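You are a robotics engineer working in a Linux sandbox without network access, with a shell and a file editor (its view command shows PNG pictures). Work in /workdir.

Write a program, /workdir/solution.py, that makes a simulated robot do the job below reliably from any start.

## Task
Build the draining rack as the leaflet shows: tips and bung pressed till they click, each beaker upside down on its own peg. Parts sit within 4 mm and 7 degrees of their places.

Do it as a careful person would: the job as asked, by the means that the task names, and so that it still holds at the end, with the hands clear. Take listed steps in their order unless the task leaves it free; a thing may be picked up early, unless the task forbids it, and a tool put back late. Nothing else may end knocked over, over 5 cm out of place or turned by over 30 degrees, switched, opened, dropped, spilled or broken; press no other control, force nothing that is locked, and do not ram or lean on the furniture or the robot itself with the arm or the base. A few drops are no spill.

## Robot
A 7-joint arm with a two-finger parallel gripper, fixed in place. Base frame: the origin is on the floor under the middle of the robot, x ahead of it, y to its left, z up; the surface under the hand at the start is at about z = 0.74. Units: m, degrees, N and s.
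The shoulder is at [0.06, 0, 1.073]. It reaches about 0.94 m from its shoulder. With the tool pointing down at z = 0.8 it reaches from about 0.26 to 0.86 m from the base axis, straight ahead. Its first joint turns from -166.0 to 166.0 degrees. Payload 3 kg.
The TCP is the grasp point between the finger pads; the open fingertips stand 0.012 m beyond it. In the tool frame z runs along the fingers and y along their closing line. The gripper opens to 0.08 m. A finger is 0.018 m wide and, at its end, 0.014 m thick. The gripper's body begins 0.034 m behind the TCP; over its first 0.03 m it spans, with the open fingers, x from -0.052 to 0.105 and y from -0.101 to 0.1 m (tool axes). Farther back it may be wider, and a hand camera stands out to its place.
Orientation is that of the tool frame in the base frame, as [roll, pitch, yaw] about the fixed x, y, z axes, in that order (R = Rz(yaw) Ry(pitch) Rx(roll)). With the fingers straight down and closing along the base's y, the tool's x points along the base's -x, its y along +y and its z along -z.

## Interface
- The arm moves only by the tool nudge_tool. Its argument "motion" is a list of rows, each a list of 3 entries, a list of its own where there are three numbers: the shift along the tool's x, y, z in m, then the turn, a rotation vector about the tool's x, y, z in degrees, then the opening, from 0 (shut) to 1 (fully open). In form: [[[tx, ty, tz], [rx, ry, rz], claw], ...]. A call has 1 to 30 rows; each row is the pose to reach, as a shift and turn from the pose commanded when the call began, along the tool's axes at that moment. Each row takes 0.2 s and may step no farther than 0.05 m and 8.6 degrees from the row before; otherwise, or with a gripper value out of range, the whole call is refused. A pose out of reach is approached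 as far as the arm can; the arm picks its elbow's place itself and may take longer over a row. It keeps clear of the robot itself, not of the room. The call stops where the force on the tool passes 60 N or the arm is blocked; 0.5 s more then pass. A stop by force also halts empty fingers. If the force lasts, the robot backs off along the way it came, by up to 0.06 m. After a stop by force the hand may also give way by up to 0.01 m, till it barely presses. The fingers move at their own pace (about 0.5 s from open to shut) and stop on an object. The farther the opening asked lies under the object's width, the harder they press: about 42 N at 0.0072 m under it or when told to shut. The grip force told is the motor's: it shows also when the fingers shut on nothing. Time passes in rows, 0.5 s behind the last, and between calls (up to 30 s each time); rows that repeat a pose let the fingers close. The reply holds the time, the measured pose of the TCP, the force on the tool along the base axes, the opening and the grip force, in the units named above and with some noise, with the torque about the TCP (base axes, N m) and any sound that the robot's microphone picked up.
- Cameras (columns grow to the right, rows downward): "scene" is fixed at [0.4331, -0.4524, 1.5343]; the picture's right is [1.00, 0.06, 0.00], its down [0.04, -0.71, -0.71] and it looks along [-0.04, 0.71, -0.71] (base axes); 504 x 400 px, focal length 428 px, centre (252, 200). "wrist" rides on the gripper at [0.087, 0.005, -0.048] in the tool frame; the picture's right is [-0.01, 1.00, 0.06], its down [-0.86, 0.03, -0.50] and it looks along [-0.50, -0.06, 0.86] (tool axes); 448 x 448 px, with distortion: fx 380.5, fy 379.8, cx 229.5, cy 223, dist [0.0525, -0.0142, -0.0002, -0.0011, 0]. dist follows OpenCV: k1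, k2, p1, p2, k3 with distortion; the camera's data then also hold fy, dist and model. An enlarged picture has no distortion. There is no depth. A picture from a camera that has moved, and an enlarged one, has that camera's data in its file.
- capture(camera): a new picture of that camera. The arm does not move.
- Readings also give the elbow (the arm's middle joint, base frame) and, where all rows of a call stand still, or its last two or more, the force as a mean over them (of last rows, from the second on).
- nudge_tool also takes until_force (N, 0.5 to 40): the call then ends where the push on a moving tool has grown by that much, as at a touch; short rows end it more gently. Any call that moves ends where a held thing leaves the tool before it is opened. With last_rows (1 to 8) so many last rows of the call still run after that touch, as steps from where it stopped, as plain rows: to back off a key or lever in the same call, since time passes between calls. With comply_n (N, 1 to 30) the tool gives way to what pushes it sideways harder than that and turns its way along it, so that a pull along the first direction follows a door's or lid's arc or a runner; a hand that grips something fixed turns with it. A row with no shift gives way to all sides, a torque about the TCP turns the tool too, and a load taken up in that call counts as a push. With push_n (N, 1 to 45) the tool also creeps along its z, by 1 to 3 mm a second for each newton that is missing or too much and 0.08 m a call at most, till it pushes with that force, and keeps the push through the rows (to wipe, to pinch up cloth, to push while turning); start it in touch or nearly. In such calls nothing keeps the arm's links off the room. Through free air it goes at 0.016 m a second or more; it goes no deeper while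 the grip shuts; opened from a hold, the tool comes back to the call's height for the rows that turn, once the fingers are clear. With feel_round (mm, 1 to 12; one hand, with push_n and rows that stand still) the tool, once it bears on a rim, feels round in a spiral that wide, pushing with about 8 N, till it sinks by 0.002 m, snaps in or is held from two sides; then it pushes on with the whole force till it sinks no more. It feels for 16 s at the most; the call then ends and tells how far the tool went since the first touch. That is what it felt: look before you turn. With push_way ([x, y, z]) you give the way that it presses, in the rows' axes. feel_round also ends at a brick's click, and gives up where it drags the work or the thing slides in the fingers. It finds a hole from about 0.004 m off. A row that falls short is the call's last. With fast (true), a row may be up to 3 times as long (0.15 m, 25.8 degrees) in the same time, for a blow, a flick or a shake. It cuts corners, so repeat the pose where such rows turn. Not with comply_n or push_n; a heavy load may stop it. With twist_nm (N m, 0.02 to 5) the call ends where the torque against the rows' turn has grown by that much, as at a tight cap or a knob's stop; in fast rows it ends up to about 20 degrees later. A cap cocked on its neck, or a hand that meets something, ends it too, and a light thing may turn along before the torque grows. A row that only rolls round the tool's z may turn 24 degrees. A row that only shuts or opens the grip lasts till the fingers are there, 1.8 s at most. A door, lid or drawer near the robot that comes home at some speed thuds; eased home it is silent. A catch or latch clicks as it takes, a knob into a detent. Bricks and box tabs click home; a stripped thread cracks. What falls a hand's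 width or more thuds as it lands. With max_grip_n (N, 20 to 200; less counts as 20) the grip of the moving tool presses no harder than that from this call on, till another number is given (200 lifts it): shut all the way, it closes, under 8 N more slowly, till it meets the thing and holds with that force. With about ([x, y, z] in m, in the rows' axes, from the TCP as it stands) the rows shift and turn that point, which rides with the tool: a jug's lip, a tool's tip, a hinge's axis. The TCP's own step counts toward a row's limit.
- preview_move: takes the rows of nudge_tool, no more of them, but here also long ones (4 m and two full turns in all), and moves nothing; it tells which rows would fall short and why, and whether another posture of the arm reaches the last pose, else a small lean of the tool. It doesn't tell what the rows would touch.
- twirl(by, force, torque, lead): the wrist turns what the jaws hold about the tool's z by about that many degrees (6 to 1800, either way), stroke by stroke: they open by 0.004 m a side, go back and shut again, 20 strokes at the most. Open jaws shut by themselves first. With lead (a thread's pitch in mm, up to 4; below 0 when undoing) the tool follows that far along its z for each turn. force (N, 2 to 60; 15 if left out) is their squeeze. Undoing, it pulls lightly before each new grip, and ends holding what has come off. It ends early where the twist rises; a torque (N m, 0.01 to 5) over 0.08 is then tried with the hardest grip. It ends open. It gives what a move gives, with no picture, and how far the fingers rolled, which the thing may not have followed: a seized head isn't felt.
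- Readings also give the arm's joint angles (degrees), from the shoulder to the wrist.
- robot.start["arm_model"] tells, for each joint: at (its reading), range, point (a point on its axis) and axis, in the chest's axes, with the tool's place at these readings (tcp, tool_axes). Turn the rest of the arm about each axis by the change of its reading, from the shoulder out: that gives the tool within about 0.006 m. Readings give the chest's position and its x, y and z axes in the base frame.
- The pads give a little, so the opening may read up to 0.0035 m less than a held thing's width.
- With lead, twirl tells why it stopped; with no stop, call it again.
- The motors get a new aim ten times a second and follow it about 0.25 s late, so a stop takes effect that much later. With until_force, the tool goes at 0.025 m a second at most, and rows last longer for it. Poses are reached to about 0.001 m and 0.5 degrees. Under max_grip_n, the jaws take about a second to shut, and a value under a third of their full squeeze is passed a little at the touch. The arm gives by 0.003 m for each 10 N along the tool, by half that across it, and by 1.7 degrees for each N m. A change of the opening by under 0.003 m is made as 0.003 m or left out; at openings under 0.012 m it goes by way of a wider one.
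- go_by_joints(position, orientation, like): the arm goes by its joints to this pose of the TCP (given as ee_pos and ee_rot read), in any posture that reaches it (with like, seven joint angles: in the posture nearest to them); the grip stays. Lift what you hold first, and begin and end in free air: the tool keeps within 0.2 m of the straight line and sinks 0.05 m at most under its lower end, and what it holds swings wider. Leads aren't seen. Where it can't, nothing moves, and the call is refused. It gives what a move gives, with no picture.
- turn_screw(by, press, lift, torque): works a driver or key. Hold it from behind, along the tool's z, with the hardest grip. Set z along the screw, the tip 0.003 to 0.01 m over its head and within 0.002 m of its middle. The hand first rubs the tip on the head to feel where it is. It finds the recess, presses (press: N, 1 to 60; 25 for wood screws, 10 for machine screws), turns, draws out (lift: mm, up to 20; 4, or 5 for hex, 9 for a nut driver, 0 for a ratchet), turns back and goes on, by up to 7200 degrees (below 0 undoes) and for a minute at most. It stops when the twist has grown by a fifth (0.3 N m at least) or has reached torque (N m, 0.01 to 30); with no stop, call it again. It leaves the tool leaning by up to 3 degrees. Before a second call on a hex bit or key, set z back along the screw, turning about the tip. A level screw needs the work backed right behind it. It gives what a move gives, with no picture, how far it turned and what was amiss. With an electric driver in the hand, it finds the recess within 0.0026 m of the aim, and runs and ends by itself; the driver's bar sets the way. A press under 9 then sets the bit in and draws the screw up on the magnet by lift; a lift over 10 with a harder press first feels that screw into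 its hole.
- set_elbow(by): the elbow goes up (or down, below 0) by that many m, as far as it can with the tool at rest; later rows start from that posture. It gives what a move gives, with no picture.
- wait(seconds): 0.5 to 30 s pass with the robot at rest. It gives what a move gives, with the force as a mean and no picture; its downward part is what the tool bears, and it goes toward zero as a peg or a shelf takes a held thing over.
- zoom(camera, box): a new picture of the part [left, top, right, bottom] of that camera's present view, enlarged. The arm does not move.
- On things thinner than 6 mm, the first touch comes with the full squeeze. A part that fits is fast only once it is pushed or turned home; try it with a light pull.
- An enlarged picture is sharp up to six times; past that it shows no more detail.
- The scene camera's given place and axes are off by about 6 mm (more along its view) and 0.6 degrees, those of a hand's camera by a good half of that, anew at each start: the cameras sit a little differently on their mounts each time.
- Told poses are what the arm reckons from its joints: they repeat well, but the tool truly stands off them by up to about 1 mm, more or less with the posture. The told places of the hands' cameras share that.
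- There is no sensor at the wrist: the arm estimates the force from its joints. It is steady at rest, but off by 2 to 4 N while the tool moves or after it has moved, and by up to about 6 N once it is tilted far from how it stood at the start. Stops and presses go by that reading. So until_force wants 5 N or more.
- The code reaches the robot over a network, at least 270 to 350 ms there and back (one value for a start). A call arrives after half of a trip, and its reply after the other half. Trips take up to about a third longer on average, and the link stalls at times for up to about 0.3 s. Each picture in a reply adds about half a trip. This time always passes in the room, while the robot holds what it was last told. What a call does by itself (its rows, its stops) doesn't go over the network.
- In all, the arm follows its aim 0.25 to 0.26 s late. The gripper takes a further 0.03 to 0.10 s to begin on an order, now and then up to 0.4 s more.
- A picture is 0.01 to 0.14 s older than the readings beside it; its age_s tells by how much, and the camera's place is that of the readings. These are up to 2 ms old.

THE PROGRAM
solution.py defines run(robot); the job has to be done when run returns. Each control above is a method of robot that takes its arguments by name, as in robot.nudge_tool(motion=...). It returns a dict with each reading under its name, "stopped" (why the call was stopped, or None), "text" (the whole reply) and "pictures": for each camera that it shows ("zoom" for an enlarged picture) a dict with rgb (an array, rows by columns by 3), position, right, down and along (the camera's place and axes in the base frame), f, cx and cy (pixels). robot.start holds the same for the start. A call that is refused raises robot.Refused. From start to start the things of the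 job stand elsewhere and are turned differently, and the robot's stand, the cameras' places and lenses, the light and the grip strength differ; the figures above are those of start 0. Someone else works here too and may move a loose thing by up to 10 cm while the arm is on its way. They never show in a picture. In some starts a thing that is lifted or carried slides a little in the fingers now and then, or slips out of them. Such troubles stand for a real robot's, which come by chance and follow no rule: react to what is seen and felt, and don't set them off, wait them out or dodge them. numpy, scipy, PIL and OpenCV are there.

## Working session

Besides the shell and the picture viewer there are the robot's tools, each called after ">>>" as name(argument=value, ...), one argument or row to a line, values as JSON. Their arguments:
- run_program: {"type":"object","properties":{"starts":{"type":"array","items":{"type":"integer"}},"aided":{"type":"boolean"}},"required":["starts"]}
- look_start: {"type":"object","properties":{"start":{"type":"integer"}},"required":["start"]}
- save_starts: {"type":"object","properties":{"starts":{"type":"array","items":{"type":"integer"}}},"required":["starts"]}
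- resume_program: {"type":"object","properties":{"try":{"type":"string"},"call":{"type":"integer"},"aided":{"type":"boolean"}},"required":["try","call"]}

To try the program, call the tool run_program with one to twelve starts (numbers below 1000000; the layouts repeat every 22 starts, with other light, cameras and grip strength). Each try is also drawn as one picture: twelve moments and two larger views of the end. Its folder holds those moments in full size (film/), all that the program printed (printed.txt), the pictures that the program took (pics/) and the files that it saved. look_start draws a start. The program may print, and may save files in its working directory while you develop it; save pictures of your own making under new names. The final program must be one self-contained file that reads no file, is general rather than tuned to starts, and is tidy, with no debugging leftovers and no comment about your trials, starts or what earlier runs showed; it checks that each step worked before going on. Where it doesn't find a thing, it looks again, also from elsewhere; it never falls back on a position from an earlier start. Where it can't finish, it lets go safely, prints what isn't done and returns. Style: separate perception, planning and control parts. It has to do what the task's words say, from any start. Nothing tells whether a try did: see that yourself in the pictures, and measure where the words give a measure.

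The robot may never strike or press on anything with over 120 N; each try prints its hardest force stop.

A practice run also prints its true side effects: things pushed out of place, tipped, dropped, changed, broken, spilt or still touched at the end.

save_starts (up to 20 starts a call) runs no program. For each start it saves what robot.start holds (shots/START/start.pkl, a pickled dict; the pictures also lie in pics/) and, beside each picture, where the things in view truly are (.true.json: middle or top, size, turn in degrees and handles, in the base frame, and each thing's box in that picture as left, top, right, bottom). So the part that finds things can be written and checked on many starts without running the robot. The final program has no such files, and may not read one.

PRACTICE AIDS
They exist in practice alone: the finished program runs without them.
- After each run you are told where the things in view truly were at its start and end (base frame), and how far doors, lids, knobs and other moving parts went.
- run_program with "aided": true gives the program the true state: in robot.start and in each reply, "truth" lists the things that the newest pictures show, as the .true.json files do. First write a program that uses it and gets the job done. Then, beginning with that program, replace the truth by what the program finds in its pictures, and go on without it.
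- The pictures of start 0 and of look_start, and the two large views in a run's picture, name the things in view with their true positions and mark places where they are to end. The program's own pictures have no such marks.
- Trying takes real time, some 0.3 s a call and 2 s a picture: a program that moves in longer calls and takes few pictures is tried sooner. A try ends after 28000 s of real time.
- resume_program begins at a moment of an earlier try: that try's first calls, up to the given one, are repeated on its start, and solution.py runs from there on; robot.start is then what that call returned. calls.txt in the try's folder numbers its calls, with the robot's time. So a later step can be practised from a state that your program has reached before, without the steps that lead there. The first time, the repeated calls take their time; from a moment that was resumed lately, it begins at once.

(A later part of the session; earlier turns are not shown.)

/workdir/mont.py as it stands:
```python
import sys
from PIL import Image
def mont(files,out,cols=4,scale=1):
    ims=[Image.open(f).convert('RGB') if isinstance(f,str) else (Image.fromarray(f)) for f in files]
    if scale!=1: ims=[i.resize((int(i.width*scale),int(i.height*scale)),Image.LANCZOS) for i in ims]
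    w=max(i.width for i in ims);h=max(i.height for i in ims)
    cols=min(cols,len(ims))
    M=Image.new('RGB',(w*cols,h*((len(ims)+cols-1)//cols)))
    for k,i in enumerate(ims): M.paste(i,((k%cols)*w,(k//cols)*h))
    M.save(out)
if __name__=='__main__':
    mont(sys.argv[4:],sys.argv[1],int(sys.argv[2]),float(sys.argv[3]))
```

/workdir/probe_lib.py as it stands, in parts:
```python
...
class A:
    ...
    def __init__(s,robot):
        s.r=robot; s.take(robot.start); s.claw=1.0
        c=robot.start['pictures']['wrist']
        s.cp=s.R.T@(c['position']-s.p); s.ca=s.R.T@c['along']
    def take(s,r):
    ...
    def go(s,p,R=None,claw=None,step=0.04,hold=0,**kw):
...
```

View /workdir/pics/a.png

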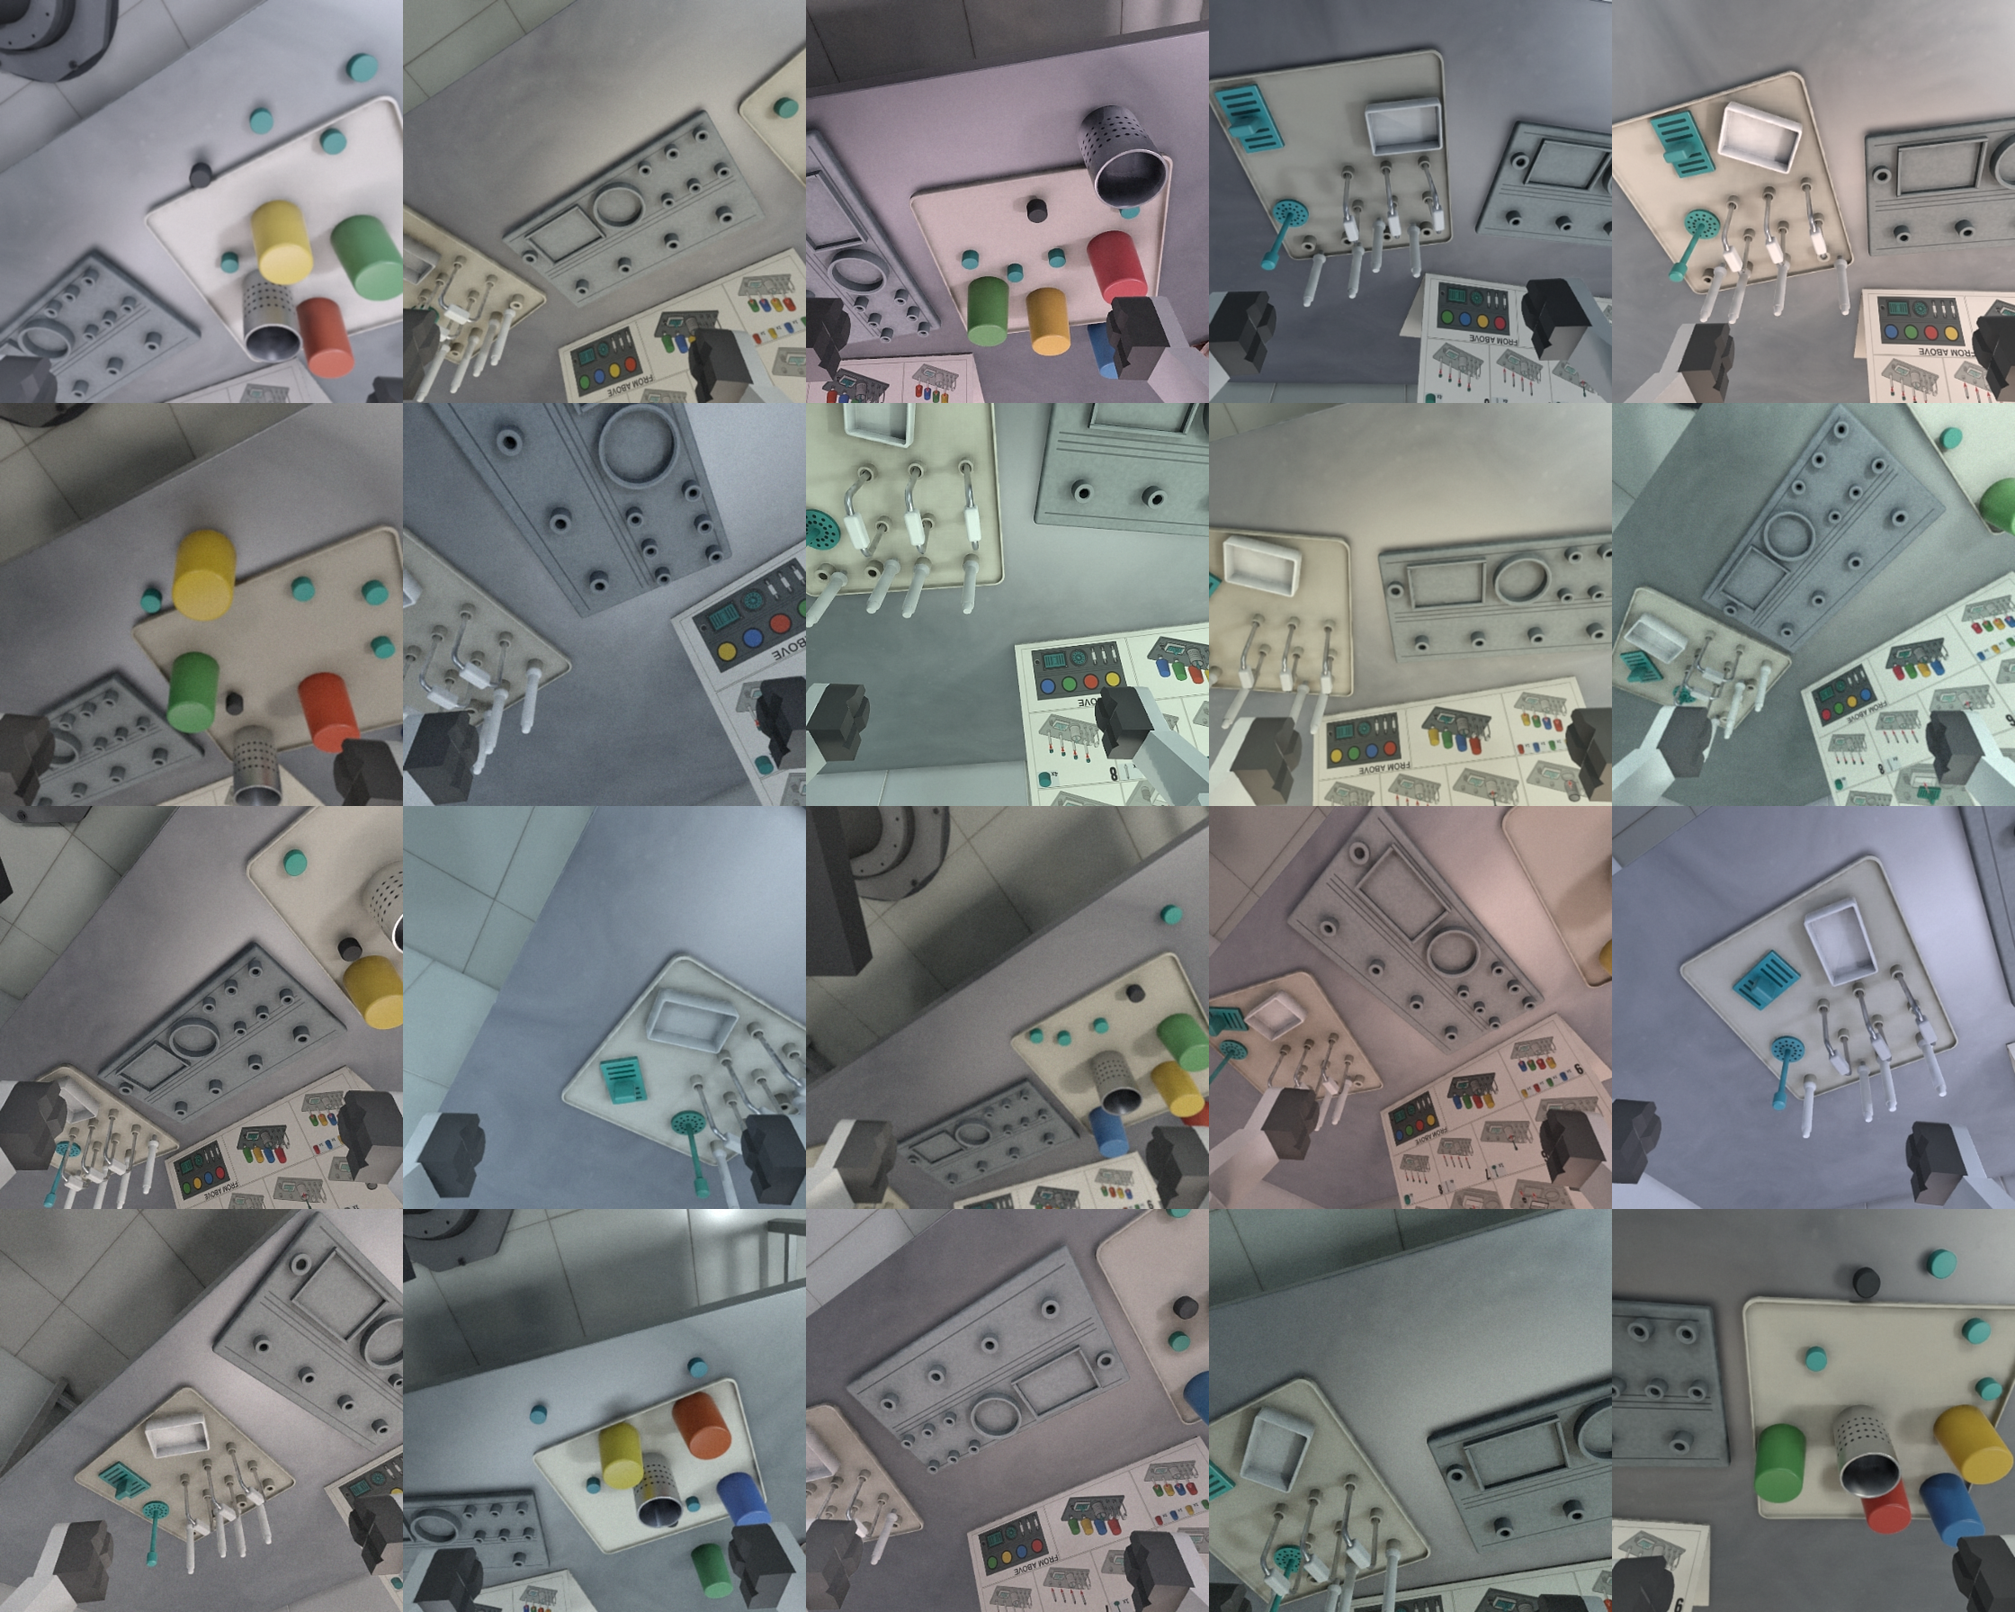

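>>> save_starts(
  starts=[22,26,44,48,30,52],
)

```text
shots/22: start.pkl, pics/000_scene.true.json, pics/000_wrist.true.json
shots/26: start.pkl, pics/000_scene.true.json, pics/000_wrist.true.json
shots/44: start.pkl, pics/000_scene.true.json, pics/000_wrist.true.json
shots/48: start.pkl, pics/000_scene.true.json, pics/000_wrist.true.json
shots/30: start.pkl, pics/000_scene.true.json, pics/000_wrist.true.json
shots/52: start.pkl, pics/000_scene.true.json, pics/000_wrist.true.json
```

```bash
cd /workdir; python3 mont.py pics/a.png 3 1 $(for i in 0 22 44 4 26 48 8 30 52; do echo shots/$i/pics/000_scene.png; done); python3 - <<'E'
import json
for s in (0,22,44,4,26,48,8,30,52):
    T=json.load(open(f'/workdir/shots/{s}/pics/000_scene.true.json'))['things']
    print(s,[(t['name'][:7],t['centre'],t['yaw'],t['tilt'],t['size'][0]) for t in T[:2]+T[4:6]])
E
```

```text
0 [('rack ba', [0.451, 0.34, 0.756], -46.0, 0, 0.319), ('plate h', [0.579, 0.137, 0.789], -70.0, 5, 0.012), ('cup peg', [0.679, 0.146, 0.793], -126.0, 0, 0.019), ('blue be', [0.376, 0.806, 0.774], -2.0, 0, 0.056)]
22 [('rack ba', [0.451, 0.34, 0.756], -46.0, 0, 0.319), ('plate h', [0.579, 0.137, 0.789], -70.0, 5, 0.012), ('cup peg', [0.679, 0.146, 0.793], -126.0, 0, 0.019), ('blue be', [0.376, 0.806, 0.774], -2.0, 0, 0.056)]
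44 [('rack ba', [0.451, 0.34, 0.756], -46.0, 0, 0.319), ('plate h', [0.579, 0.137, 0.789], -70.0, 5, 0.012), ('cup peg', [0.679, 0.146, 0.793], -126.0, 0, 0.019), ('blue be', [0.376, 0.806, 0.774], -2.0, 0, 0.056)]
4 [('rack ba', [0.535, 0.122, 0.762], -87.0, 0, 0.33), ('plate h', [0.539, -0.111, 0.797], -78.0, 5, 0.012), ('cup peg', [0.643, -0.08, 0.801], -116.0, 0, 0.02), ('yellow ', [0.62, 0.377, 0.785], 139.0, 0, 0.058)]
26 [('rack ba', [0.535, 0.122, 0.762], -87.0, 0, 0.33), ('plate h', [0.539, -0.111, 0.797], -78.0, 5, 0.012), ('cup peg', [0.643, -0.08, 0.801], -116.0, 0, 0.02), ('yellow ', [0.62, 0.377, 0.785], 139.0, 0, 0.058)]
48 [('rack ba', [0.535, 0.122, 0.762], -87.0, 0, 0.33), ('plate h', [0.539, -0.111, 0.797], -78.0, 5, 0.012), ('cup peg', [0.643, -0.08, 0.801], -116.0, 0, 0.02), ('yellow ', [0.62, 0.377, 0.785], 139.0, 0, 0.058)]
8 [('rack ba', [0.558, 0.265, 0.747], -88.0, 0, 0.302), ('plate h', [0.606, 0.036, 0.778], -99.0, 9, 0.011), ('cup peg', [0.683, 0.011, 0.783], -99.0, 0, 0.018), ('red bea', [0.546, 0.507, 0.768], 64.0, 0, 0.053)]
30 [('rack ba', [0.558, 0.265, 0.747], -88.0, 0, 0.302), ('plate h', [0.606, 0.036, 0.778], -99.0, 9, 0.011), ('cup peg', [0.683, 0.011, 0.783], -99.0, 0, 0.018), ('red bea', [0.546, 0.507, 0.768], 64.0, 0, 0.053)]
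52 [('rack ba', [0.558, 0.265, 0.747], -88.0, 0, 0.302), ('plate h', [0.606, 0.036, 0.778], -99.0, 9, 0.011), ('cup peg', [0.683, 0.011, 0.783], -99.0, 0, 0.018), ('red bea', [0.546, 0.507, 0.768], 64.0, 0, 0.053)]
```

View /workdir/pics/a.png

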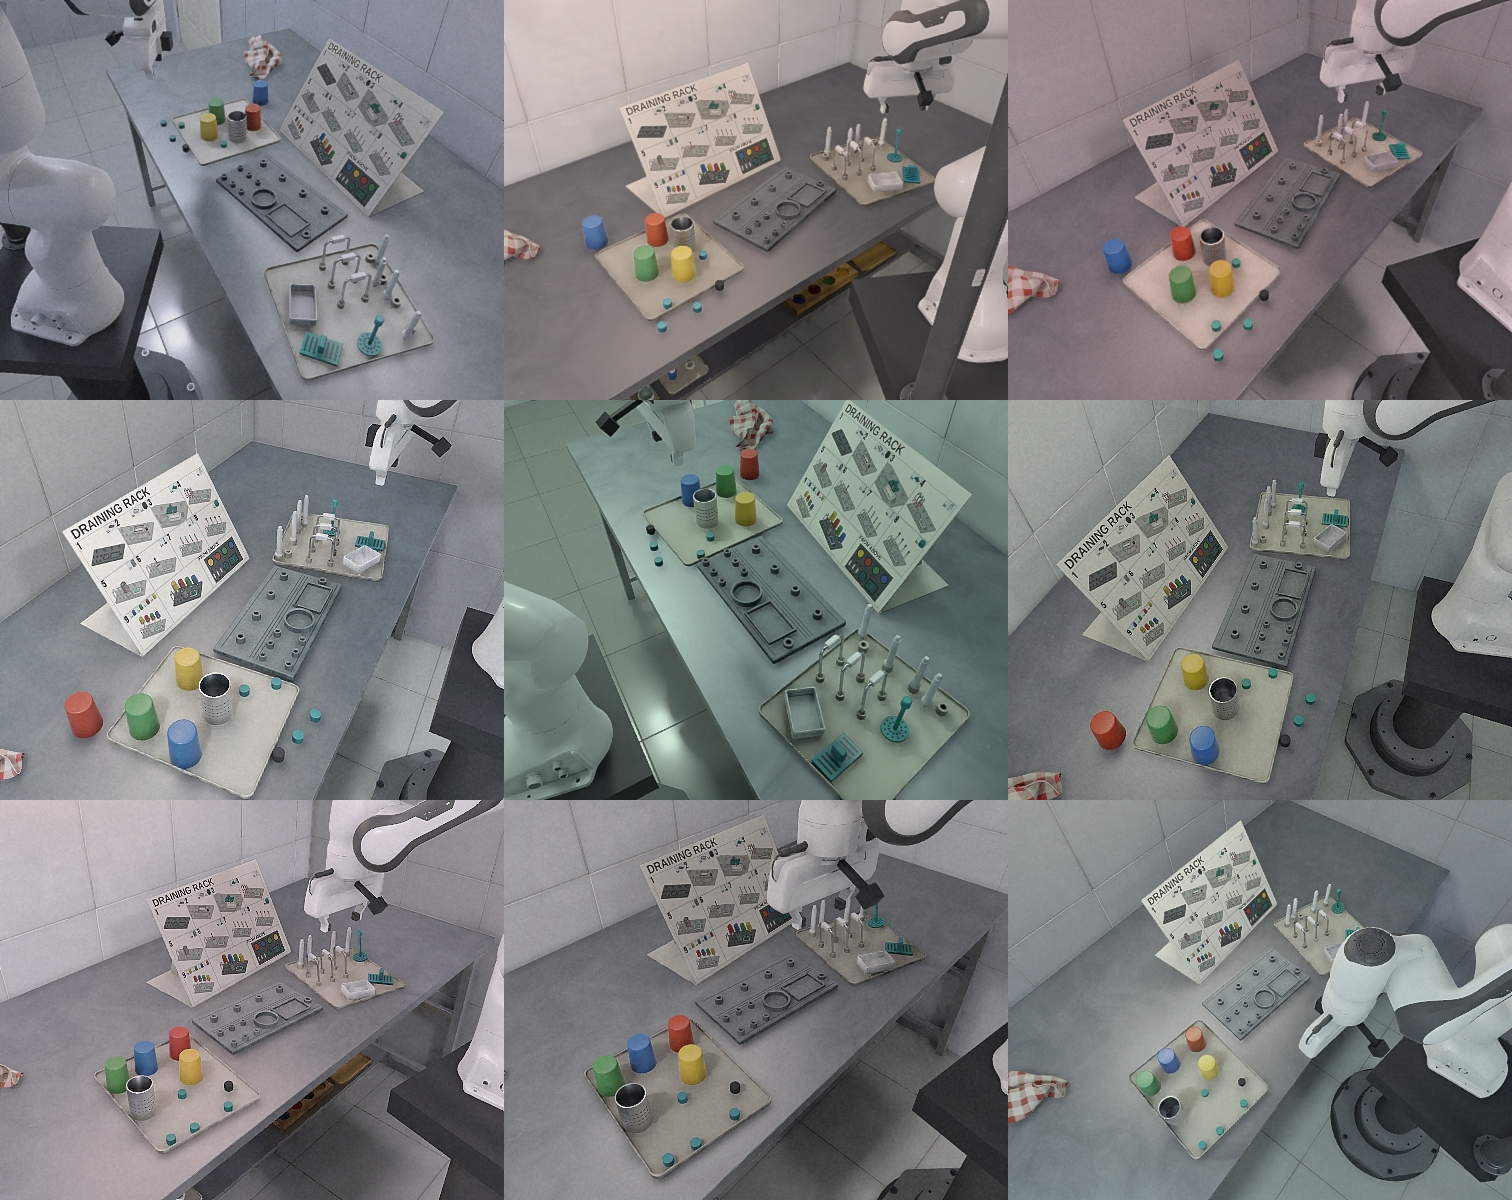

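```bash
mkdir -p /workdir/src; cd /workdir; cat > src/10_geometry.py <<'E'
"""Builds the draining rack in the order of the leaflet.

Perception fits surface models of the parts to the edges in wrist-camera pictures. Planning picks
a grasp that is clear of everything both where a part stands and where it has to go. Control
moves the arm and seats parts by feel. The job at the end ties them together and checks each step.
"""
import itertools
from dataclasses import dataclass, field, replace

import cv2
import numpy as np
from scipy.spatial.transform import Rotation

# ======================================================================================
# Geometry
# ======================================================================================

MM = 1e-3
X, Y, Z = np.eye(3)


def turn(vector):
    """Rotation matrix of a rotation vector in degrees."""
    return cv2.Rodrigues(np.radians(np.asarray(vector, float)))[0]


def turn_vector(rotation):
    return Rotation.from_matrix(rotation).as_rotvec(degrees=True)


def frame(position=(0, 0, 0), rotation=np.eye(3)):
    pose = np.eye(4)
    pose[:3, :3], pose[:3, 3] = rotation, position
    return pose


def inverse(pose):
    return frame(-pose[:3, :3].T @ pose[:3, 3], pose[:3, :3].T)


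def apply(pose, points):
    return np.asarray(points) @ pose[:3, :3].T + pose[:3, 3]


def shifted(pose, offset):
    return frame(offset) @ pose


def turned(pose, vector, pivot=None):
    """The pose turned by a rotation vector about a pivot, by default its own origin."""
    pivot = pose[:3, 3] if pivot is None else pivot
    return frame(pivot, turn(vector)) @ frame(-pivot) @ pose


def unit(vectors):
    return vectors / np.maximum(np.linalg.norm(vectors, axis=-1, keepdims=True), 1e-12)


def heading(vector):
    return np.degrees(np.arctan2(vector[1], vector[0]))


def toward(angle):
    return np.array([np.cos(np.radians(angle)), np.sin(np.radians(angle)), 0.0])


def wrapped(angle, period=360.0):
    return (angle + period / 2) % period - period / 2


def angle_between(a, b):
    return np.degrees(np.arccos(np.clip(unit(a) @ unit(b), -1, 1)))


def gap(a, b):
    """Distance of two points as seen from above."""
    return float(np.hypot(a[0] - b[0], a[1] - b[1]))


class Piece:
    """A profile of (radius, height, shows as an edge), in mm, swept round a point or a rectangle."""

    def __init__(self, profile, core=(0, 0), at=(0, 0, 0), rotation=np.eye(3), facets=6):
        profile = np.array(profile, float)
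        angles = np.concatenate([np.linspace(q, q + 1, facets + 1) for q in range(4)]) * np.pi / 2
        corners = np.repeat([(1, 1), (-1, 1), (-1, -1), (1, -1)], facets + 1, axis=0) * core
        rims = corners + profile[:, None, :1] * np.c_[np.cos(angles), np.sin(angles)]
        rims[profile[:, 0] == 0] = 0
        grid = np.dstack([rims, np.repeat(profile[:, 1:2], len(angles), axis=1)])
        middles = (angles + np.append(angles[1:], 2 * np.pi)) / 2
        outward, upward = np.diff(profile[:, :2], axis=0).T[:, :, None]
        normals = np.dstack([upward * np.cos(middles), upward * np.sin(middles), -outward + 0 * middles])
        self.grid = (grid @ rotation.T + at) * MM
        self.normals = unit(normals) @ rotation.T
        self.sharp = profile[:, 2] > 0

    def faces(self):
        here, beside = self.grid, np.roll(self.grid, -1, axis=1)
        quads = np.stack([here[:-1], beside[:-1], beside[1:], here[1:]], axis=2).reshape(-1, 4, 3)
        real = np.linalg.norm(np.cross(quads[:, 2] - quads[:, 0], quads[:, 3] - quads[:, 1]), axis=1) > 1e-9
        return quads[real], self.normals.reshape(-1, 3)[real]

    def edges(self):
        """Rows of start, end, the normals of both neighbouring faces, and whether the edge is sharp."""
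        padded = np.concatenate([self.normals[:1], self.normals, self.normals[-1:]])
        sharp = np.broadcast_to(self.sharp[:, None], self.grid.shape[:2])
        around = np.dstack([self.grid, np.roll(self.grid, -1, axis=1), padded[:-1], padded[1:], sharp])
        along = np.dstack([self.grid[:-1], self.grid[1:], np.roll(self.normals, 1, axis=1), self.normals,
                           0 * sharp[1:]])
        return np.vstack([around.reshape(-1, 13), along.reshape(-1, 13)])


class Shape:
    """The surface of a rigid thing, with sample points on all lines that can show as edges."""

    def __init__(self, pieces, spacing=1.5):
        self.quads, self.normals = (np.concatenate(part) for part in zip(*(p.faces() for p in pieces)))
        edges = np.vstack([p.edges() for p in pieces])
        spans = edges[:, 3:6] - edges[:, :3]
        lengths = np.linalg.norm(spans, axis=1)
        marks = np.arange(spacing * MM / 2, lengths.sum(), spacing * MM)
        index = np.searchsorted(np.cumsum(lengths), marks)
        share = (np.cumsum(lengths)[index] - marks) / lengths[index]
        self.points = edges[index, 3:6] - share[:, None] * spans[index]
        self.tangents = unit(spans[index])
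        self.sides = edges[index, 6:12].reshape(-1, 2, 3)
        self.sharp = edges[index, 12] > 0
        self.low, self.high = self.quads.min(axis=(0, 1)), self.quads.max(axis=(0, 1))

    def hides(self, eye, points):
        """Which of the points this surface hides from the eye, all in the shape's own frame."""
        corners, rays = self.quads - eye, points - eye
        heights = np.einsum("ij,ij->i", corners[:, 0], self.normals)
        front = heights < 0
        fences = unit(np.cross(np.roll(corners[front], -1, axis=1), corners[front]))
        inside = np.ones((len(points), front.sum()), bool)
        for side in range(4):
            inside &= rays @ fences[:, side].T >= -1e-9
        ray, quad = np.nonzero(inside)
        behind = np.einsum("ij,ij->i", rays[ray], self.normals[front][quad]) - heights[front][quad]
        hidden = np.zeros(len(points), bool)
        hidden[ray[behind < -0.15 * MM]] = True
        return hidden

    def outline(self, eye):
        """Points and tangents of the edges seen from the eye."""
        facing = np.einsum("ij,ikj->ik", eye - self.points, self.sides) > 0
        index = np.flatnonzero((facing[:, 0] != facing[:, 1]) | (self.sharp & facing[:, 0]))
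        index = index[~self.hides(eye, self.points[index])]
        return self.points[index], self.tangents[index]

    def surface(self, count):
        """Points spread evenly over the surface, with their normals."""
        random = np.random.default_rng(0)
        triangles = np.concatenate([self.quads[:, [0, 1, 2]], self.quads[:, [0, 2, 3]]])
        areas = np.linalg.norm(np.cross(*(triangles[:, k] - triangles[:, 0] for k in (1, 2))), axis=1)
        index = np.searchsorted(np.cumsum(areas), (np.arange(count) + 0.5) / count * areas.sum())
        points = np.einsum("ij,ijk->ik", random.dirichlet(np.ones(3), count), triangles[index])
        return points, np.tile(self.normals, (2, 1))[index]


E
cat > vis0.py <<'E'
exec(open('/workdir/src/10_geometry.py').read())
class Mount:
    def __init__(s): s.fix=np.eye(4)
class View:
    def __init__(self, picture, mount):
        rgb = np.asarray(picture["rgb"])
        self.f, self.centre = picture["f"], np.array([picture["cx"], picture["cy"]]) - 0.5
        if "dist" in picture:
            lens = np.array([[self.f, 0, self.centre[0]], [0, picture["fy"], self.centre[1]], [0, 0, 1]])
            ideal = lens.copy(); ideal[1, 1] = self.f
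            maps = cv2.initUndistortRectifyMap(lens, np.array(picture["dist"], float), None, ideal, rgb.shape[1::-1], cv2.CV_32FC1)
            rgb = cv2.remap(rgb, *maps, cv2.INTER_CUBIC, borderMode=cv2.BORDER_REPLICATE)
        self.rgb, self.mount = rgb, mount
        axes = np.array([picture["right"], picture["down"], picture["along"]]).T
        self.told = frame(picture["position"], Rotation.from_matrix(axes).as_matrix())
        logs = np.log(rgb.astype(np.float32) + 40)
        light = cv2.GaussianBlur(logs.mean(axis=2), (0, 0), 0.9)
        r, g, b = cv2.split(cv2.GaussianBlur(logs, (0, 0), 1.2))
        layers = cv2.merge([light, 1.5 * (r - g), 1.5 * (b - (r + g) / 2)])
        self.slopes = [cv2.Scharr(layers, cv2.CV_32F, *order, scale=1 / 32) for order in ((1, 0), (0, 1))]
        self.grain = max(float(np.median(np.linalg.norm(self.slopes[0], axis=2))), 0.002)
    @property
    def pose(self): return self.told @ self.mount.fix
    def pixels(self, local): return self.centre + self.f * local[..., :2] / np.maximum(local[..., 2:], 1e-3)
    def project(self, points): return self.pixels(apply(inverse(self.pose), points))
    def shows(self, pixels, margin=4): return np.all((pixels > margin) & (pixels < np.array(self.rgb.shape[1::-1]) - 1 - margin), axis=-1)
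    def edge_peaks(self, pixels, normals, reach):
        offsets = np.arange(-np.ceil(reach) - 1, np.ceil(reach) + 1.1, 1.0)
        spots = (pixels[:, None] + offsets[:, None] * normals[:, None]).astype(np.float32)
        gx, gy = (cv2.remap(s, spots, None, cv2.INTER_LINEAR) for s in self.slopes)
        nx, ny = normals.T[:, :, None, None]
        across = ((gx * nx + gy * ny) ** 2).sum(axis=2)
        total = (gx ** 2 + gy ** 2).sum(axis=2) + 1e-12
        strength = np.sqrt(across)
        before, here, after = strength[:, :-2], strength[:, 1:-1], strength[:, 2:]
        peak = (here > before) & (here >= after)
        places = offsets[1:-1] + np.where(peak, 0.5 * (before - after) / np.minimum(before - 2 * here + after, -1e-9), 0)
        clear = here ** 3 / (here ** 3 + (2.5 * self.grain) ** 3) * (across / total)[:, 1:-1] ** 3
        return places, peak * clear, here
def outline(shape, view, to_camera):
    points, tangents = shape.outline(np.linalg.inv(to_camera)[:3, 3])
    local = apply(to_camera, points)
    pixels = view.pixels(local)
    ways = unit(view.pixels(apply(to_camera, points + 1e-4 * tangents)) - pixels)
    keep = view.shows(pixels)
    return points[keep], pixels[keep], (ways[:, ::-1] * (1, -1))[keep], view.f * MM / local[keep, 2]
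def fit(shape, views, to_camera, spread, reaches=(5, 2.5, 1.2), x=None):
    spread = np.array(spread, float); x = np.zeros(len(spread)) if x is None else x.copy()
    for reach in reaches:
        tracks = []
        for view in views:
            points, pixels, normals, scale = outline(shape, view, to_camera(x, view))
            if len(points) < 5: continue
            steps = np.diag(spread * 1e-3)
            slopes = np.stack([((view.pixels(apply(to_camera(x + s, view), points)) - pixels) * normals).sum(axis=1) * 1e3 for s in steps], axis=1)
            tracks.append((slopes, scale, *view.edge_peaks(pixels, normals, max(reach * scale.max(), 3))))
        move = np.zeros(len(x))
        for blur in reach * np.array([0.5, 0.5, 0.4, 0.3, 0.25, 0.2]):
            lhs, rhs, found = np.eye(len(x)), -x / spread, []
            for slopes, scale, places, clear, strength in tracks:
                width = np.maximum(blur * scale, 0.8)
                near = clear * np.exp(-0.5 * ((places - (slopes @ move)[:, None]) / width[:, None]) ** 2)
                pull = near * np.sqrt(strength)
                aims = (pull * places).sum(axis=1) / (pull.sum(axis=1) + 1e-12)
                best = near.max(axis=1)
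                weights = best / (best + 0.3) / (2 * width) ** 2
                lhs += slopes.T @ (weights[:, None] * slopes); rhs = rhs + slopes.T @ (weights * aims)
                found.append(best)
            move = np.linalg.solve(lhs, rhs)
        x = x + move * spread
    return x, (np.concatenate(found).mean() if found else 0.0)
def sc(s): return np.diag([s, s, s, 1.0])
def draw(view, items, k=2):
    im = cv2.resize(view.rgb, None, fx=k, fy=k, interpolation=cv2.INTER_CUBIC)
    for shape, pose in items:
        _, px, _, _ = outline(shape, view, inverse(view.pose) @ pose)
        for u, v in (px + 0.5) * k - 0.5: cv2.circle(im, (int(round(u)), int(round(v))), 1 if k>1 else 0, (255, 0, 0), -1)
    return im
E
cat > meas_base.py <<'E'
from vis0 import *
import pickle,time
from mont import mont
np.set_printoptions(precision=3,suppress=True,linewidth=160)
def base_pieces():
    P={}
    P['plate']=Piece([(4,0,1),(4,12.5,0),(3.5,13.5,0),(2.5,14,0),(0,14,0)],core=(156,86),facets=3)
    for i,x in enumerate((-114,-38,38,114)): P['peg%d'%i]=Piece([(9.5,14,0),(9.5,32,1),(6,32,0),(4.7,30.5,1),(4.7,16,0)],at=(x,46,0))
    for i,x in enumerate((-138,-102,-66)):
        for y in (-15,-69): P['hoop%d%d'%(i,y)]=Piece([(7.6,14,0),(7.6,30,1),(5.2,30,0),(3.5,28,1),(3.5,16,0)],at=(x,y,0))
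    P['ring']=Piece([(33,14,0),(33,26,1),(31,26,0),(29,24,1),(29,14,0)],at=(-11,-43,0),facets=10)
    P['frame']=Piece([(4.1,14,0),(4.1,22,1),(1.6,22,0),(.1,20,1),(.1,14,0)],core=(43,29),at=(78,-43,0),facets=1)
    P['bung']=Piece([(10.3,14,0),(10.3,24,1),(7,24,0),(5.5,22.5,1),(5.5,16,0)],at=(142,-43,0))
    for y in (-79,-4,3,10,75): P['line%d'%y]=Piece([(0.9,14.05,1),(0,14.05,0)],core=(149,0),at=(0,y,0),facets=1)
    return P
if __name__=='__main__':
    L=pickle.load(open('runs/004_start4/log.pkl','rb'))['log']
    m=Mount()
    V=[View(e['pic'],m) for e in L if e['tag']=='base'];VZ=[View(e['pic'],m) for e in L if e['tag']=='basez']
    print([round(v.grain,4) for v in V+VZ[:4]])
    P=base_pieces()
    B0=frame([0.535,0.122,0.746],turn(Z*-87))
    pose=lambda x:B0@frame(x[:3]*MM,turn(Z*x[3]))@sc(1.031+x[4]/100)
    fix=lambda x:frame(x[5:8]*MM,turn(x[8:11]))
    tc=lambda x,v:inverse(v.told@fix(x))@pose(x)
    sp=[2,2,1,1,.05,4,4,4,.4,.4,.4]
    x=None
    for it in range(3):
        S=Shape(P.values(),2.5)
        t=time.time();x,q=fit(S,V,tc,sp,(8,4,2) if it==0 else (2,),x);print(x,q,time.time()-t)
        x,q=fit(S,VZ,tc,sp,(1.5,),x);print(x,q,time.time()-t)
        m.fix=fix(x);B=pose(x)
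        for k,p in P.items():
            c=p.grid.mean((0,1))
            f=lambda y:frame(c+y[:3]*MM)@np.diag([1+y[3]/100,1+y[4]/100,1,1])@frame(-c)
            y,q=fit(Shape([p]),VZ,lambda y,v:inverse(v.pose)@B@f(y),[2,2,2,5,5],(3,1.5,1) if it==0 else (1.5,1,))
            p.grid=apply(f(y),p.grid)
            if it==2: print(k,'c',p.grid.mean((0,1))[:2]*1000,'top %.2f'%(p.grid[...,2].max()*1000),'half',np.ptp(p.grid,axis=(0,1))[:2]*500,'q %.2f'%q)
    S=Shape(P.values(),1.5)
    mont([draw(VZ[i],[(S,B)]) for i in (4,18,20,22)],'pics/a.png',2)
    pickle.dump((m.fix,B),open('cal4.pkl','wb'))
E
time python3 meas_base.py
```

```text
[0.003, 0.0032, 0.0038, 0.0028, 0.0036, 0.0029, 0.0027, 0.0029, 0.0026, 0.0029, 0.0025]
[-0.888 -0.261  0.394 -0.212  0.    -2.916 -4.379 -5.844 -0.004  0.137  0.195] 0.5611359324094408 0.45974254608154297
[-1.127 -0.164  1.795  0.036 -0.006 -2.211 -3.536 -6.311  0.084 -0.009 -0.023] 0.5098134105767902 1.141531229019165
[-1.278 -0.149  1.338 -0.029  0.002 -2.152 -3.547 -5.862  0.113 -0.012  0.057] 0.7151934273208126 0.12773489952087402
[-1.132 -0.167  1.858  0.048  0.013 -2.231 -3.308 -6.487  0.117 -0.008 -0.017] 0.8040773522224001 0.7511253356933594
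[-1.289 -0.149  1.343  0.015  0.002 -2.156 -3.571 -5.908  0.108 -0.012  0.016] 0.7163492626169803 0.13470911979675293
[-1.128 -0.166  1.861  0.056  0.015 -2.235 -3.285 -6.492  0.12  -0.008 -0.021] 0.8051000478588427 0.7816686630249023
plate c [0.293 0.515] top 13.97 half [158.327  88.892] q 0.55
peg0 c [-116.128   46.307] top 29.80 half [9.825 9.808] q 0.65
peg1 c [-38.305  46.308] top 29.78 half [9.823 9.797] q 0.66
peg2 c [39.484 46.259] top 29.73 half [9.827 9.765] q 0.68
peg3 c [117.295  46.258] top 29.76 half [9.859 9.772] q 0.63
hoop0-15 c [-141.015  -15.579] top 27.83 half [7.819 7.817] q 0.71
hoop0-69 c [-140.292  -71.42 ] top 27.63 half [6.729 7.874] q 0.43
hoop1-15 c [-104.163  -15.593] top 27.72 half [7.837 7.802] q 0.70
hoop1-69 c [-104.144  -71.459] top 27.72 half [7.84  7.813] q 0.70
hoop2-15 c [-67.268 -15.59 ] top 27.68 half [7.853 7.768] q 0.73
hoop2-69 c [-67.23  -71.403] top 27.76 half [7.842 7.824] q 0.74
ring c [-11.383 -43.571] top 27.47 half [33.126 33.08 ] q 0.60
frame c [ 78.419 -43.473] top 22.09 half [46.628 32.722] q 0.74
bung c [143.237 -43.535] top 22.60 half [10.327 10.272] q 0.61
line-79 c [  0.685 -79.564] top 13.97 half [150.293   1.009] q 0.70
line-4 c [ 0.72  -4.128] top 14.14 half [150.278   0.888] q 0.83
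line3 c [0.705 3.102] top 14.13 half [150.255   0.957] q 0.90
line10 c [ 0.689 10.252] top 14.14 half [150.272   0.952] q 0.92
line75 c [ 0.708 74.933] top 14.25 half [150.2     0.955] q 0.87
real	0m8.121s
user	0m10.924s
sys	0m0.399s
```

View /workdir/pics/a.png

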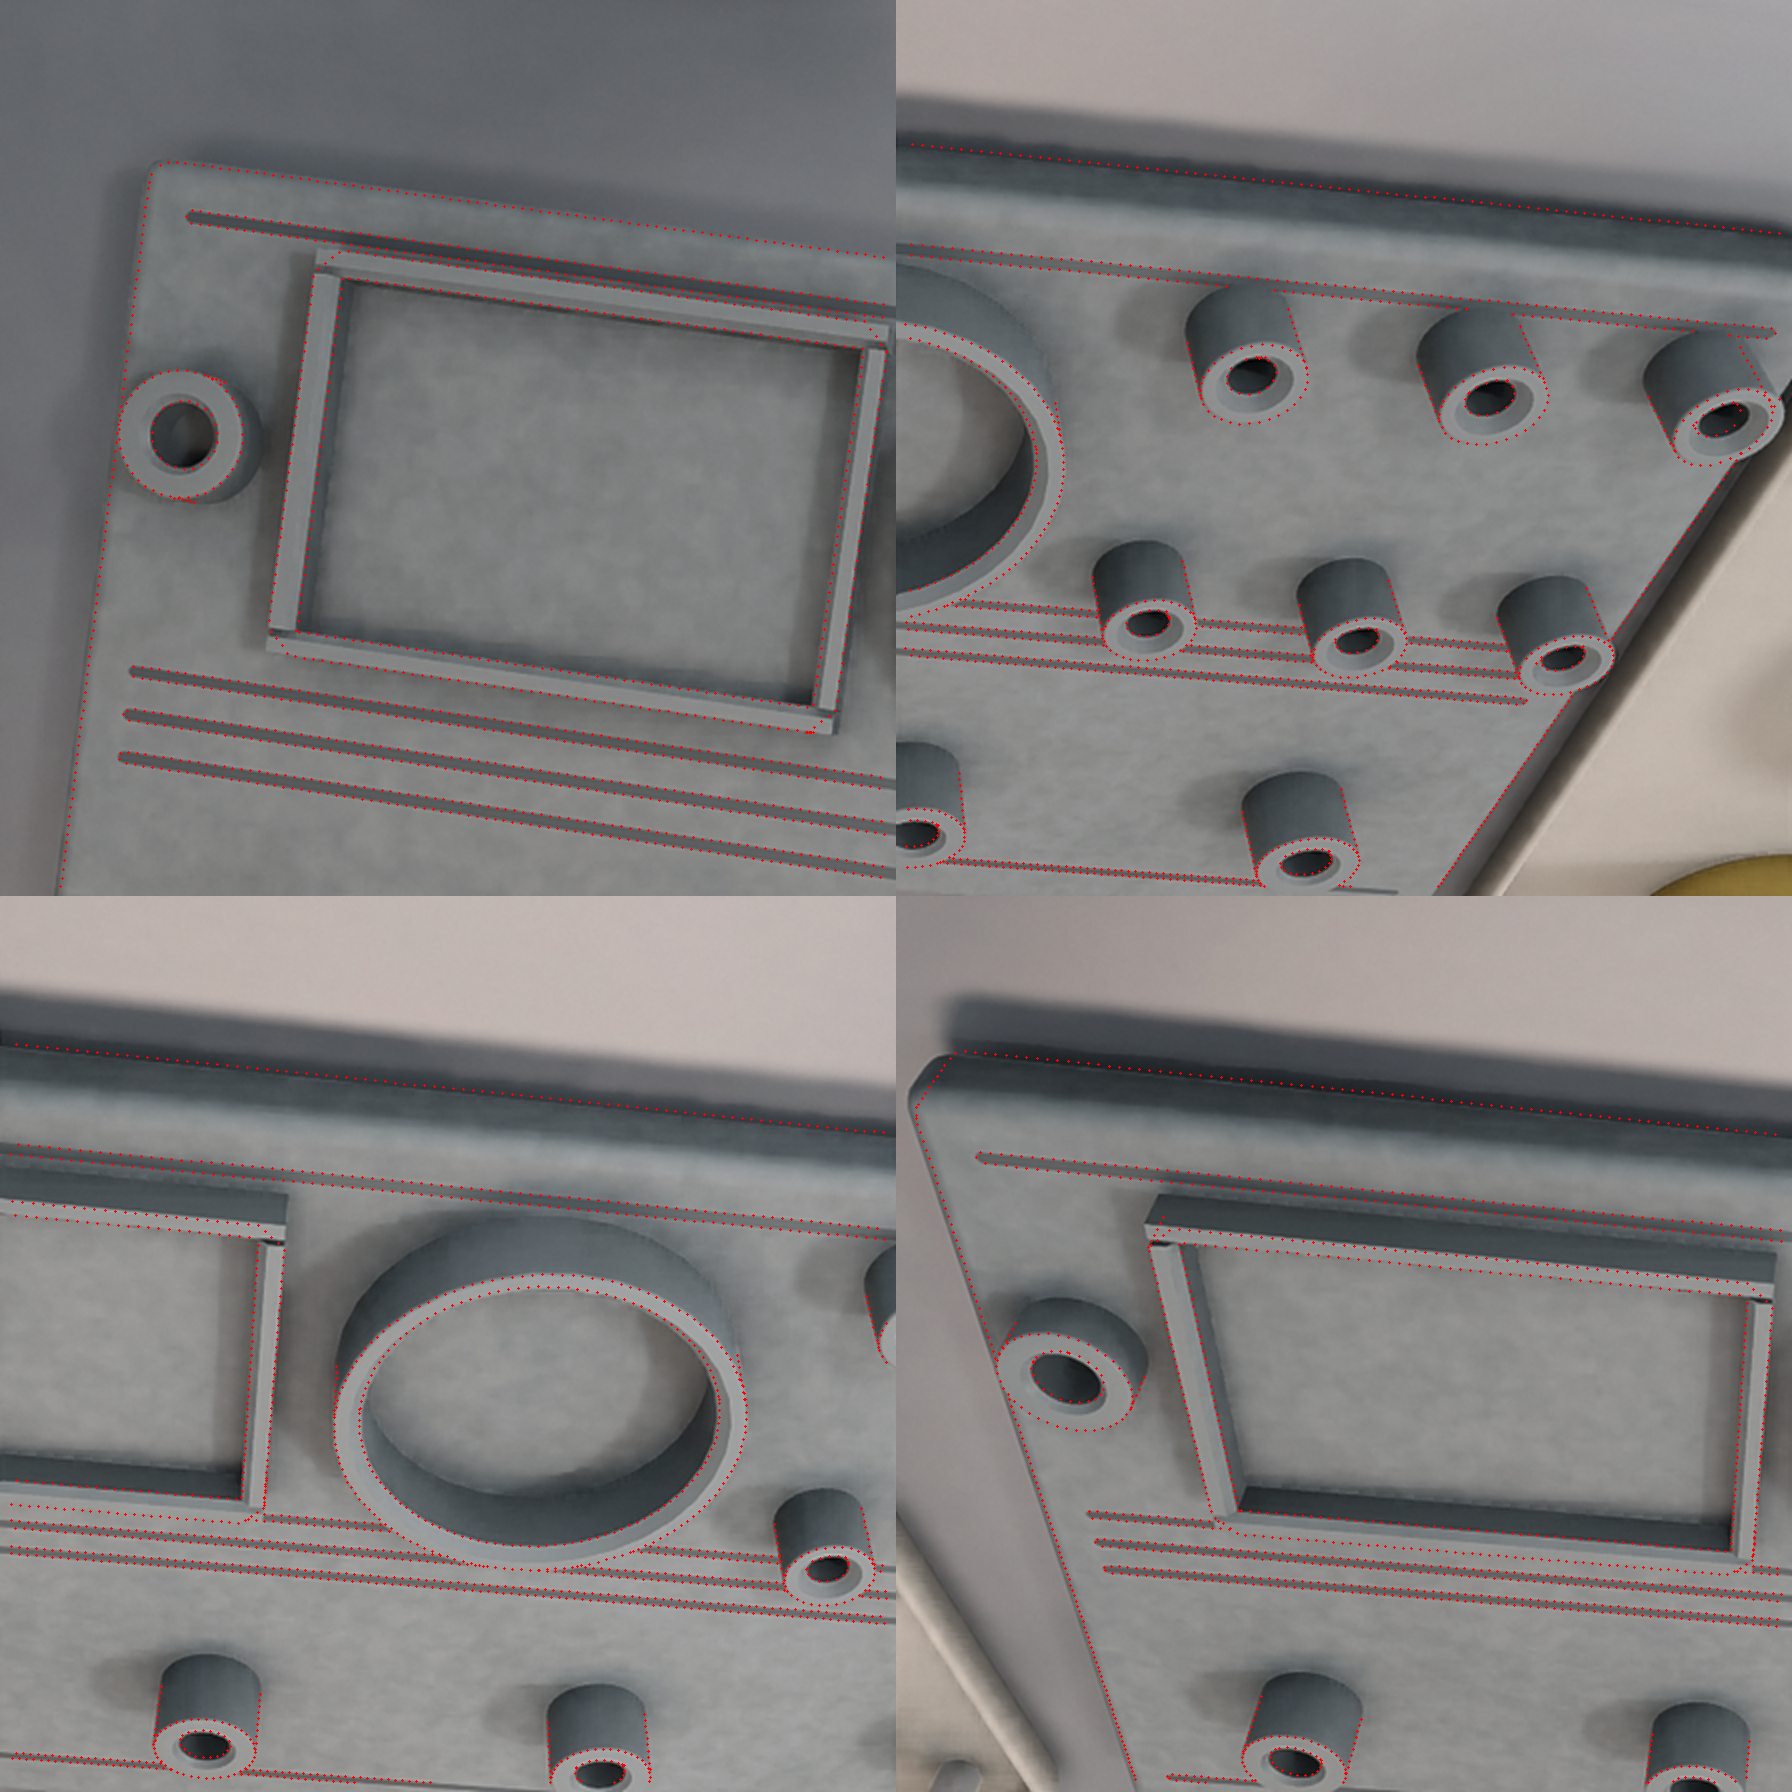

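```bash
cd /workdir; cat > shapes0.py <<'E'
from vis0 import *
def socket(at, outer, top, bore, chamfer, foot=16, **kw):
    return Piece([(outer,foot,0),(outer,top,1),(bore+chamfer,top,0),(bore,top-chamfer,1),(bore,foot,0)],at=(*at,0),**kw)
def base_pieces():
    P=[Piece([(3,0,0),(3,13,0),(2.1,15.1,0),(0.1,16,0),(0,16,0)],core=(157,87),facets=2)]
    P+=[socket((x,46),9.8,32,4.8,1.5) for x in (-117,-39,39,117)]
    P+=[socket((x,y),7.8,30,3.6,2) for x in (-142,-105,-68) for y in (-16,-72)]
    P+=[socket((-12,-44),33.2,30,29,2.2,facets=10),socket((78,-44),4.1,24,.1,2,core=(43,29),facets=1),socket((143,-44),10.3,25,5.3,1.5)]
    P+=[Piece([(0.95,16.3,1),(0,16.3,0)],core=(149.5,0),at=(0,y,0),facets=1) for y in (-80.1,-4.5,2.7,9.9,74.7)]
    return P
PR=dict(
 dish=[dict(profile=[(0,0,0),(2,0,0),(3,1,0),(3,24,1),(0.5,24,1),(0.5,3,0),(0,3,0)],core=(39,25),facets=2)],
 grate=[dict(profile=[(0,0,0),(1,0,0),(1,6,1),(0,6,0)],core=(36.5,22.5),facets=1),dict(profile=[(2,6,0),(2,34,0),(1.4,35.4,0),(.1,36,0),(0,36,0)],core=(4,11),facets=2)]+[dict(profile=[(2,6.3,1),(0,6.3,0)],core=(0,15),at=(x,0,0),facets=2) for x in (-28,-19,-10,10,19,28)],
 hoop=[dict(profile=[(0,80,0),(.1,80,0),(2,82,0),(2,90,0),(1.4,91.4,0),(.1,92,0),(0,92,0)],core=(4,13),facets=2)]+[dict(profile=[(3.2,0,0),(3.2,78,0)],at=(0,y,0)) for y in (-28,28)]+[dict(profile=[(3.2,-21,0),(3.2,21,0)],at=(0,0,86),rotation=turn(X*90))],
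 insert=[dict(profile=[(0,0,0),(23.8,0,0),(23.8,5,1),(4,5,0),(4,87,0),(8,87,0),(8,101,0),(6,103,0),(0,103,0)],facets=8)],
 peg=[dict(profile=[(0,0,0),(4.4,0,0),(4.4,15,0),(9.5,15,0),(9.5,18,0),(7,21,0),(7,89,1),(4.5,89,0),(4.5,97.5,0),(3.5,99,1),(0,99,0)])],
 pot=[dict(profile=[(0,0,0),(26,0,0),(28,2,0),(28,80,1),(25.5,80,1),(25.5,3,0),(0,3,0)],facets=10)],
 beaker=[dict(profile=[(28,0,1),(23.2,66.5,0),(22.6,67.6,1),(21.5,68,0),(0,68,0)],facets=10)],
 tip=[dict(profile=[(0,0,0),(10,0,0),(10,15,0),(9.7,15.7,1),(9,16,0),(0,16,0)])],
 bung=[dict(profile=[(0,0,0),(5,0,0),(5,8,0),(11,8,0),(11,24,0),(9.5,26,1),(0,26,0)])])
def mk(n,sp=1.5): return Shape([Piece(**p) for p in PR[n]],sp)
E
cat > meas_parts.py <<'E'
from shapes0 import *
import pickle,time,sys
from mont import mont
np.set_printoptions(precision=2,suppress=True,linewidth=160)
L=pickle.load(open('runs/004_start4/log.pkl','rb'))['log']
m=Mount()
V=[View(e['pic'],m) for e in L if e['tag']=='base'];VZ=[View(e['pic'],m) for e in L if e['tag']=='basez']
B0=frame([0.535,0.122,0.746],turn(Z*-87))
pose=lambda x:B0@frame(x[:3]*MM,turn(Z*x[3]))@sc(1.03+x[4]/100)
fix=lambda x:frame(x[5:8]*MM,turn(x[8:11]))
tc=lambda x,v:inverse(v.told@fix(x))@pose(x)
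sp=[5,5,5,1,3,4,4,4,.4,.4,.4]
S=Shape(base_pieces(),2.5)
x,q=fit(S,V,tc,sp,(10,5,3,1.5));print(x,q)
x,q=fit(S,VZ,tc,sp,(2,1.2),x);print(x,q)
m.fix=fix(x);s=1.03+x[4]/100;z0=0.746+x[2]*MM
for k in range(7):
    y,q=fit(S,VZ[k*6:k*6+6],lambda y,v:inverse(v.pose)@frame(y[:3]*MM)@pose(x)@frame(rotation=turn(y[3:])),[3,3,3,1,1,1],(2,1));print('  view',k,y,round(q,2))
W=lambda t:[View(e['pic'],m) for e in L if e['tag']==t]
def hit(v,uv,z):
    d=v.pose[:3,:3]@np.r_[(np.array(uv)-v.centre)/v.f,1];return v.pose[:3,3]+d*(z-v.pose[2,3])/d[2]
tv=W('tips')
items=[('dish','sponge dish',[0.442,-0.169],-112),('grate','dish grate',[0.449,-0.264],9),('hoop','plate hoop',[0.539,-0.111],-78),('insert','pot insert',[0.566,-0.273],0),('peg','cup peg',[0.643,-0.08],0),('pot','chopstick pot',[0.53,0.42],0),('beaker','blue beaker',[0.533,0.52],0),
 ('tip','tips',hit(tv[0],(177/1.1,222/1.1),z0+.008)[:2],0),('bung','tips',hit(tv[0],(251/1.1,333/1.1),z0+.017)[:2],0)]
ims=[];PO={}
for n,t,c,yaw in items:
    vs=W(t);S=mk(n)
    po=lambda y:frame(np.r_[c,z0+(0.004 if t!='tips' else 0)]+y[:3]*MM,turn(Z*(yaw+y[3])))@frame(Z*.046,turn(Y*y[4]))@frame(-Z*.046)@sc(s)
    y,q=max((fit(S,vs,lambda y,v:inverse(v.pose)@po(y),[3,3,3,2,5 if n=='hoop' else .001],(5,3,2,1),np.array([0,0,0,0,t0],float)) for t0 in ((-5,5) if n=='hoop' else (0,))),key=lambda r:r[1])
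    print(n,y,round(q,2));PO[n]=(po(y),vs)
    ims.append(draw(vs[1 if n in('hoop',) else 0],[(S,po(y))],2))
    if t=='tips':
        u,v=(vs[0].project(po(y)[:3,3]+Z*.01)*6).astype(int); ims[-1]=draw(vs[0],[(mk(n,0.5),po(y))],6)[v-448:v+448,u-448:u+448]
mont(ims,'pics/a.png',3,0.72)
pickle.dump(PO,open('po.pkl','wb'))
E
time python3 meas_parts.py
```

```text
[-0.64  0.25 -0.9  -0.08  0.03 -2.2  -3.18 -6.85  0.18 -0.    0.11] 0.7321644945220457
[-0.48  0.23 -0.41  0.02  0.32 -2.25 -3.07 -8.17  0.16 -0.01  0.01] 0.7616517656928644
  view 0 [-0.03 -0.15 -0.09  0.16  0.08  0.01] 0.84
  view 1 [-0.12  0.04 -0.08  0.05  0.06  0.03] 0.82
  view 2 [0.14 0.04 0.2  0.11 0.02 0.03] 0.82
  view 3 [-0.13 -0.06  0.13  0.03  0.02  0.05] 0.76
  view 4 [ 0.16  0.24 -0.08  0.15  0.08 -0.02] 0.84
  view 5 [-0.03  0.03 -0.04  0.01  0.02 -0.  ] 0.81
  view 6 [-0.15  0.04 -0.16  0.04  0.01 -0.04] 0.83
dish [ 0.44  0.15  0.12 -0.23  0.  ] 0.61
grate [ 1.1  -1.49 -0.81  0.35  0.  ] 0.33
hoop [-0.2  -0.41 -0.8  -0.05 -4.68] 0.38
insert [0.48 0.16 2.25 0.03 0.  ] 0.57
peg [ 0.06 -0.22  0.31 -4.32 -0.  ] 0.38
pot [ 0.14 -0.87 -0.23  1.1  -0.  ] 0.6
beaker [ 0.2  -0.18  0.11 -0.76 -0.  ] 0.44
tip [ 0.94  0.85 -2.26  0.38 -0.  ] 0.62
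bung [ 2.07  2.67 -2.93 -0.68 -0.  ] 0.37
real	0m6.652s
user	0m9.473s
sys	0m0.702s
```

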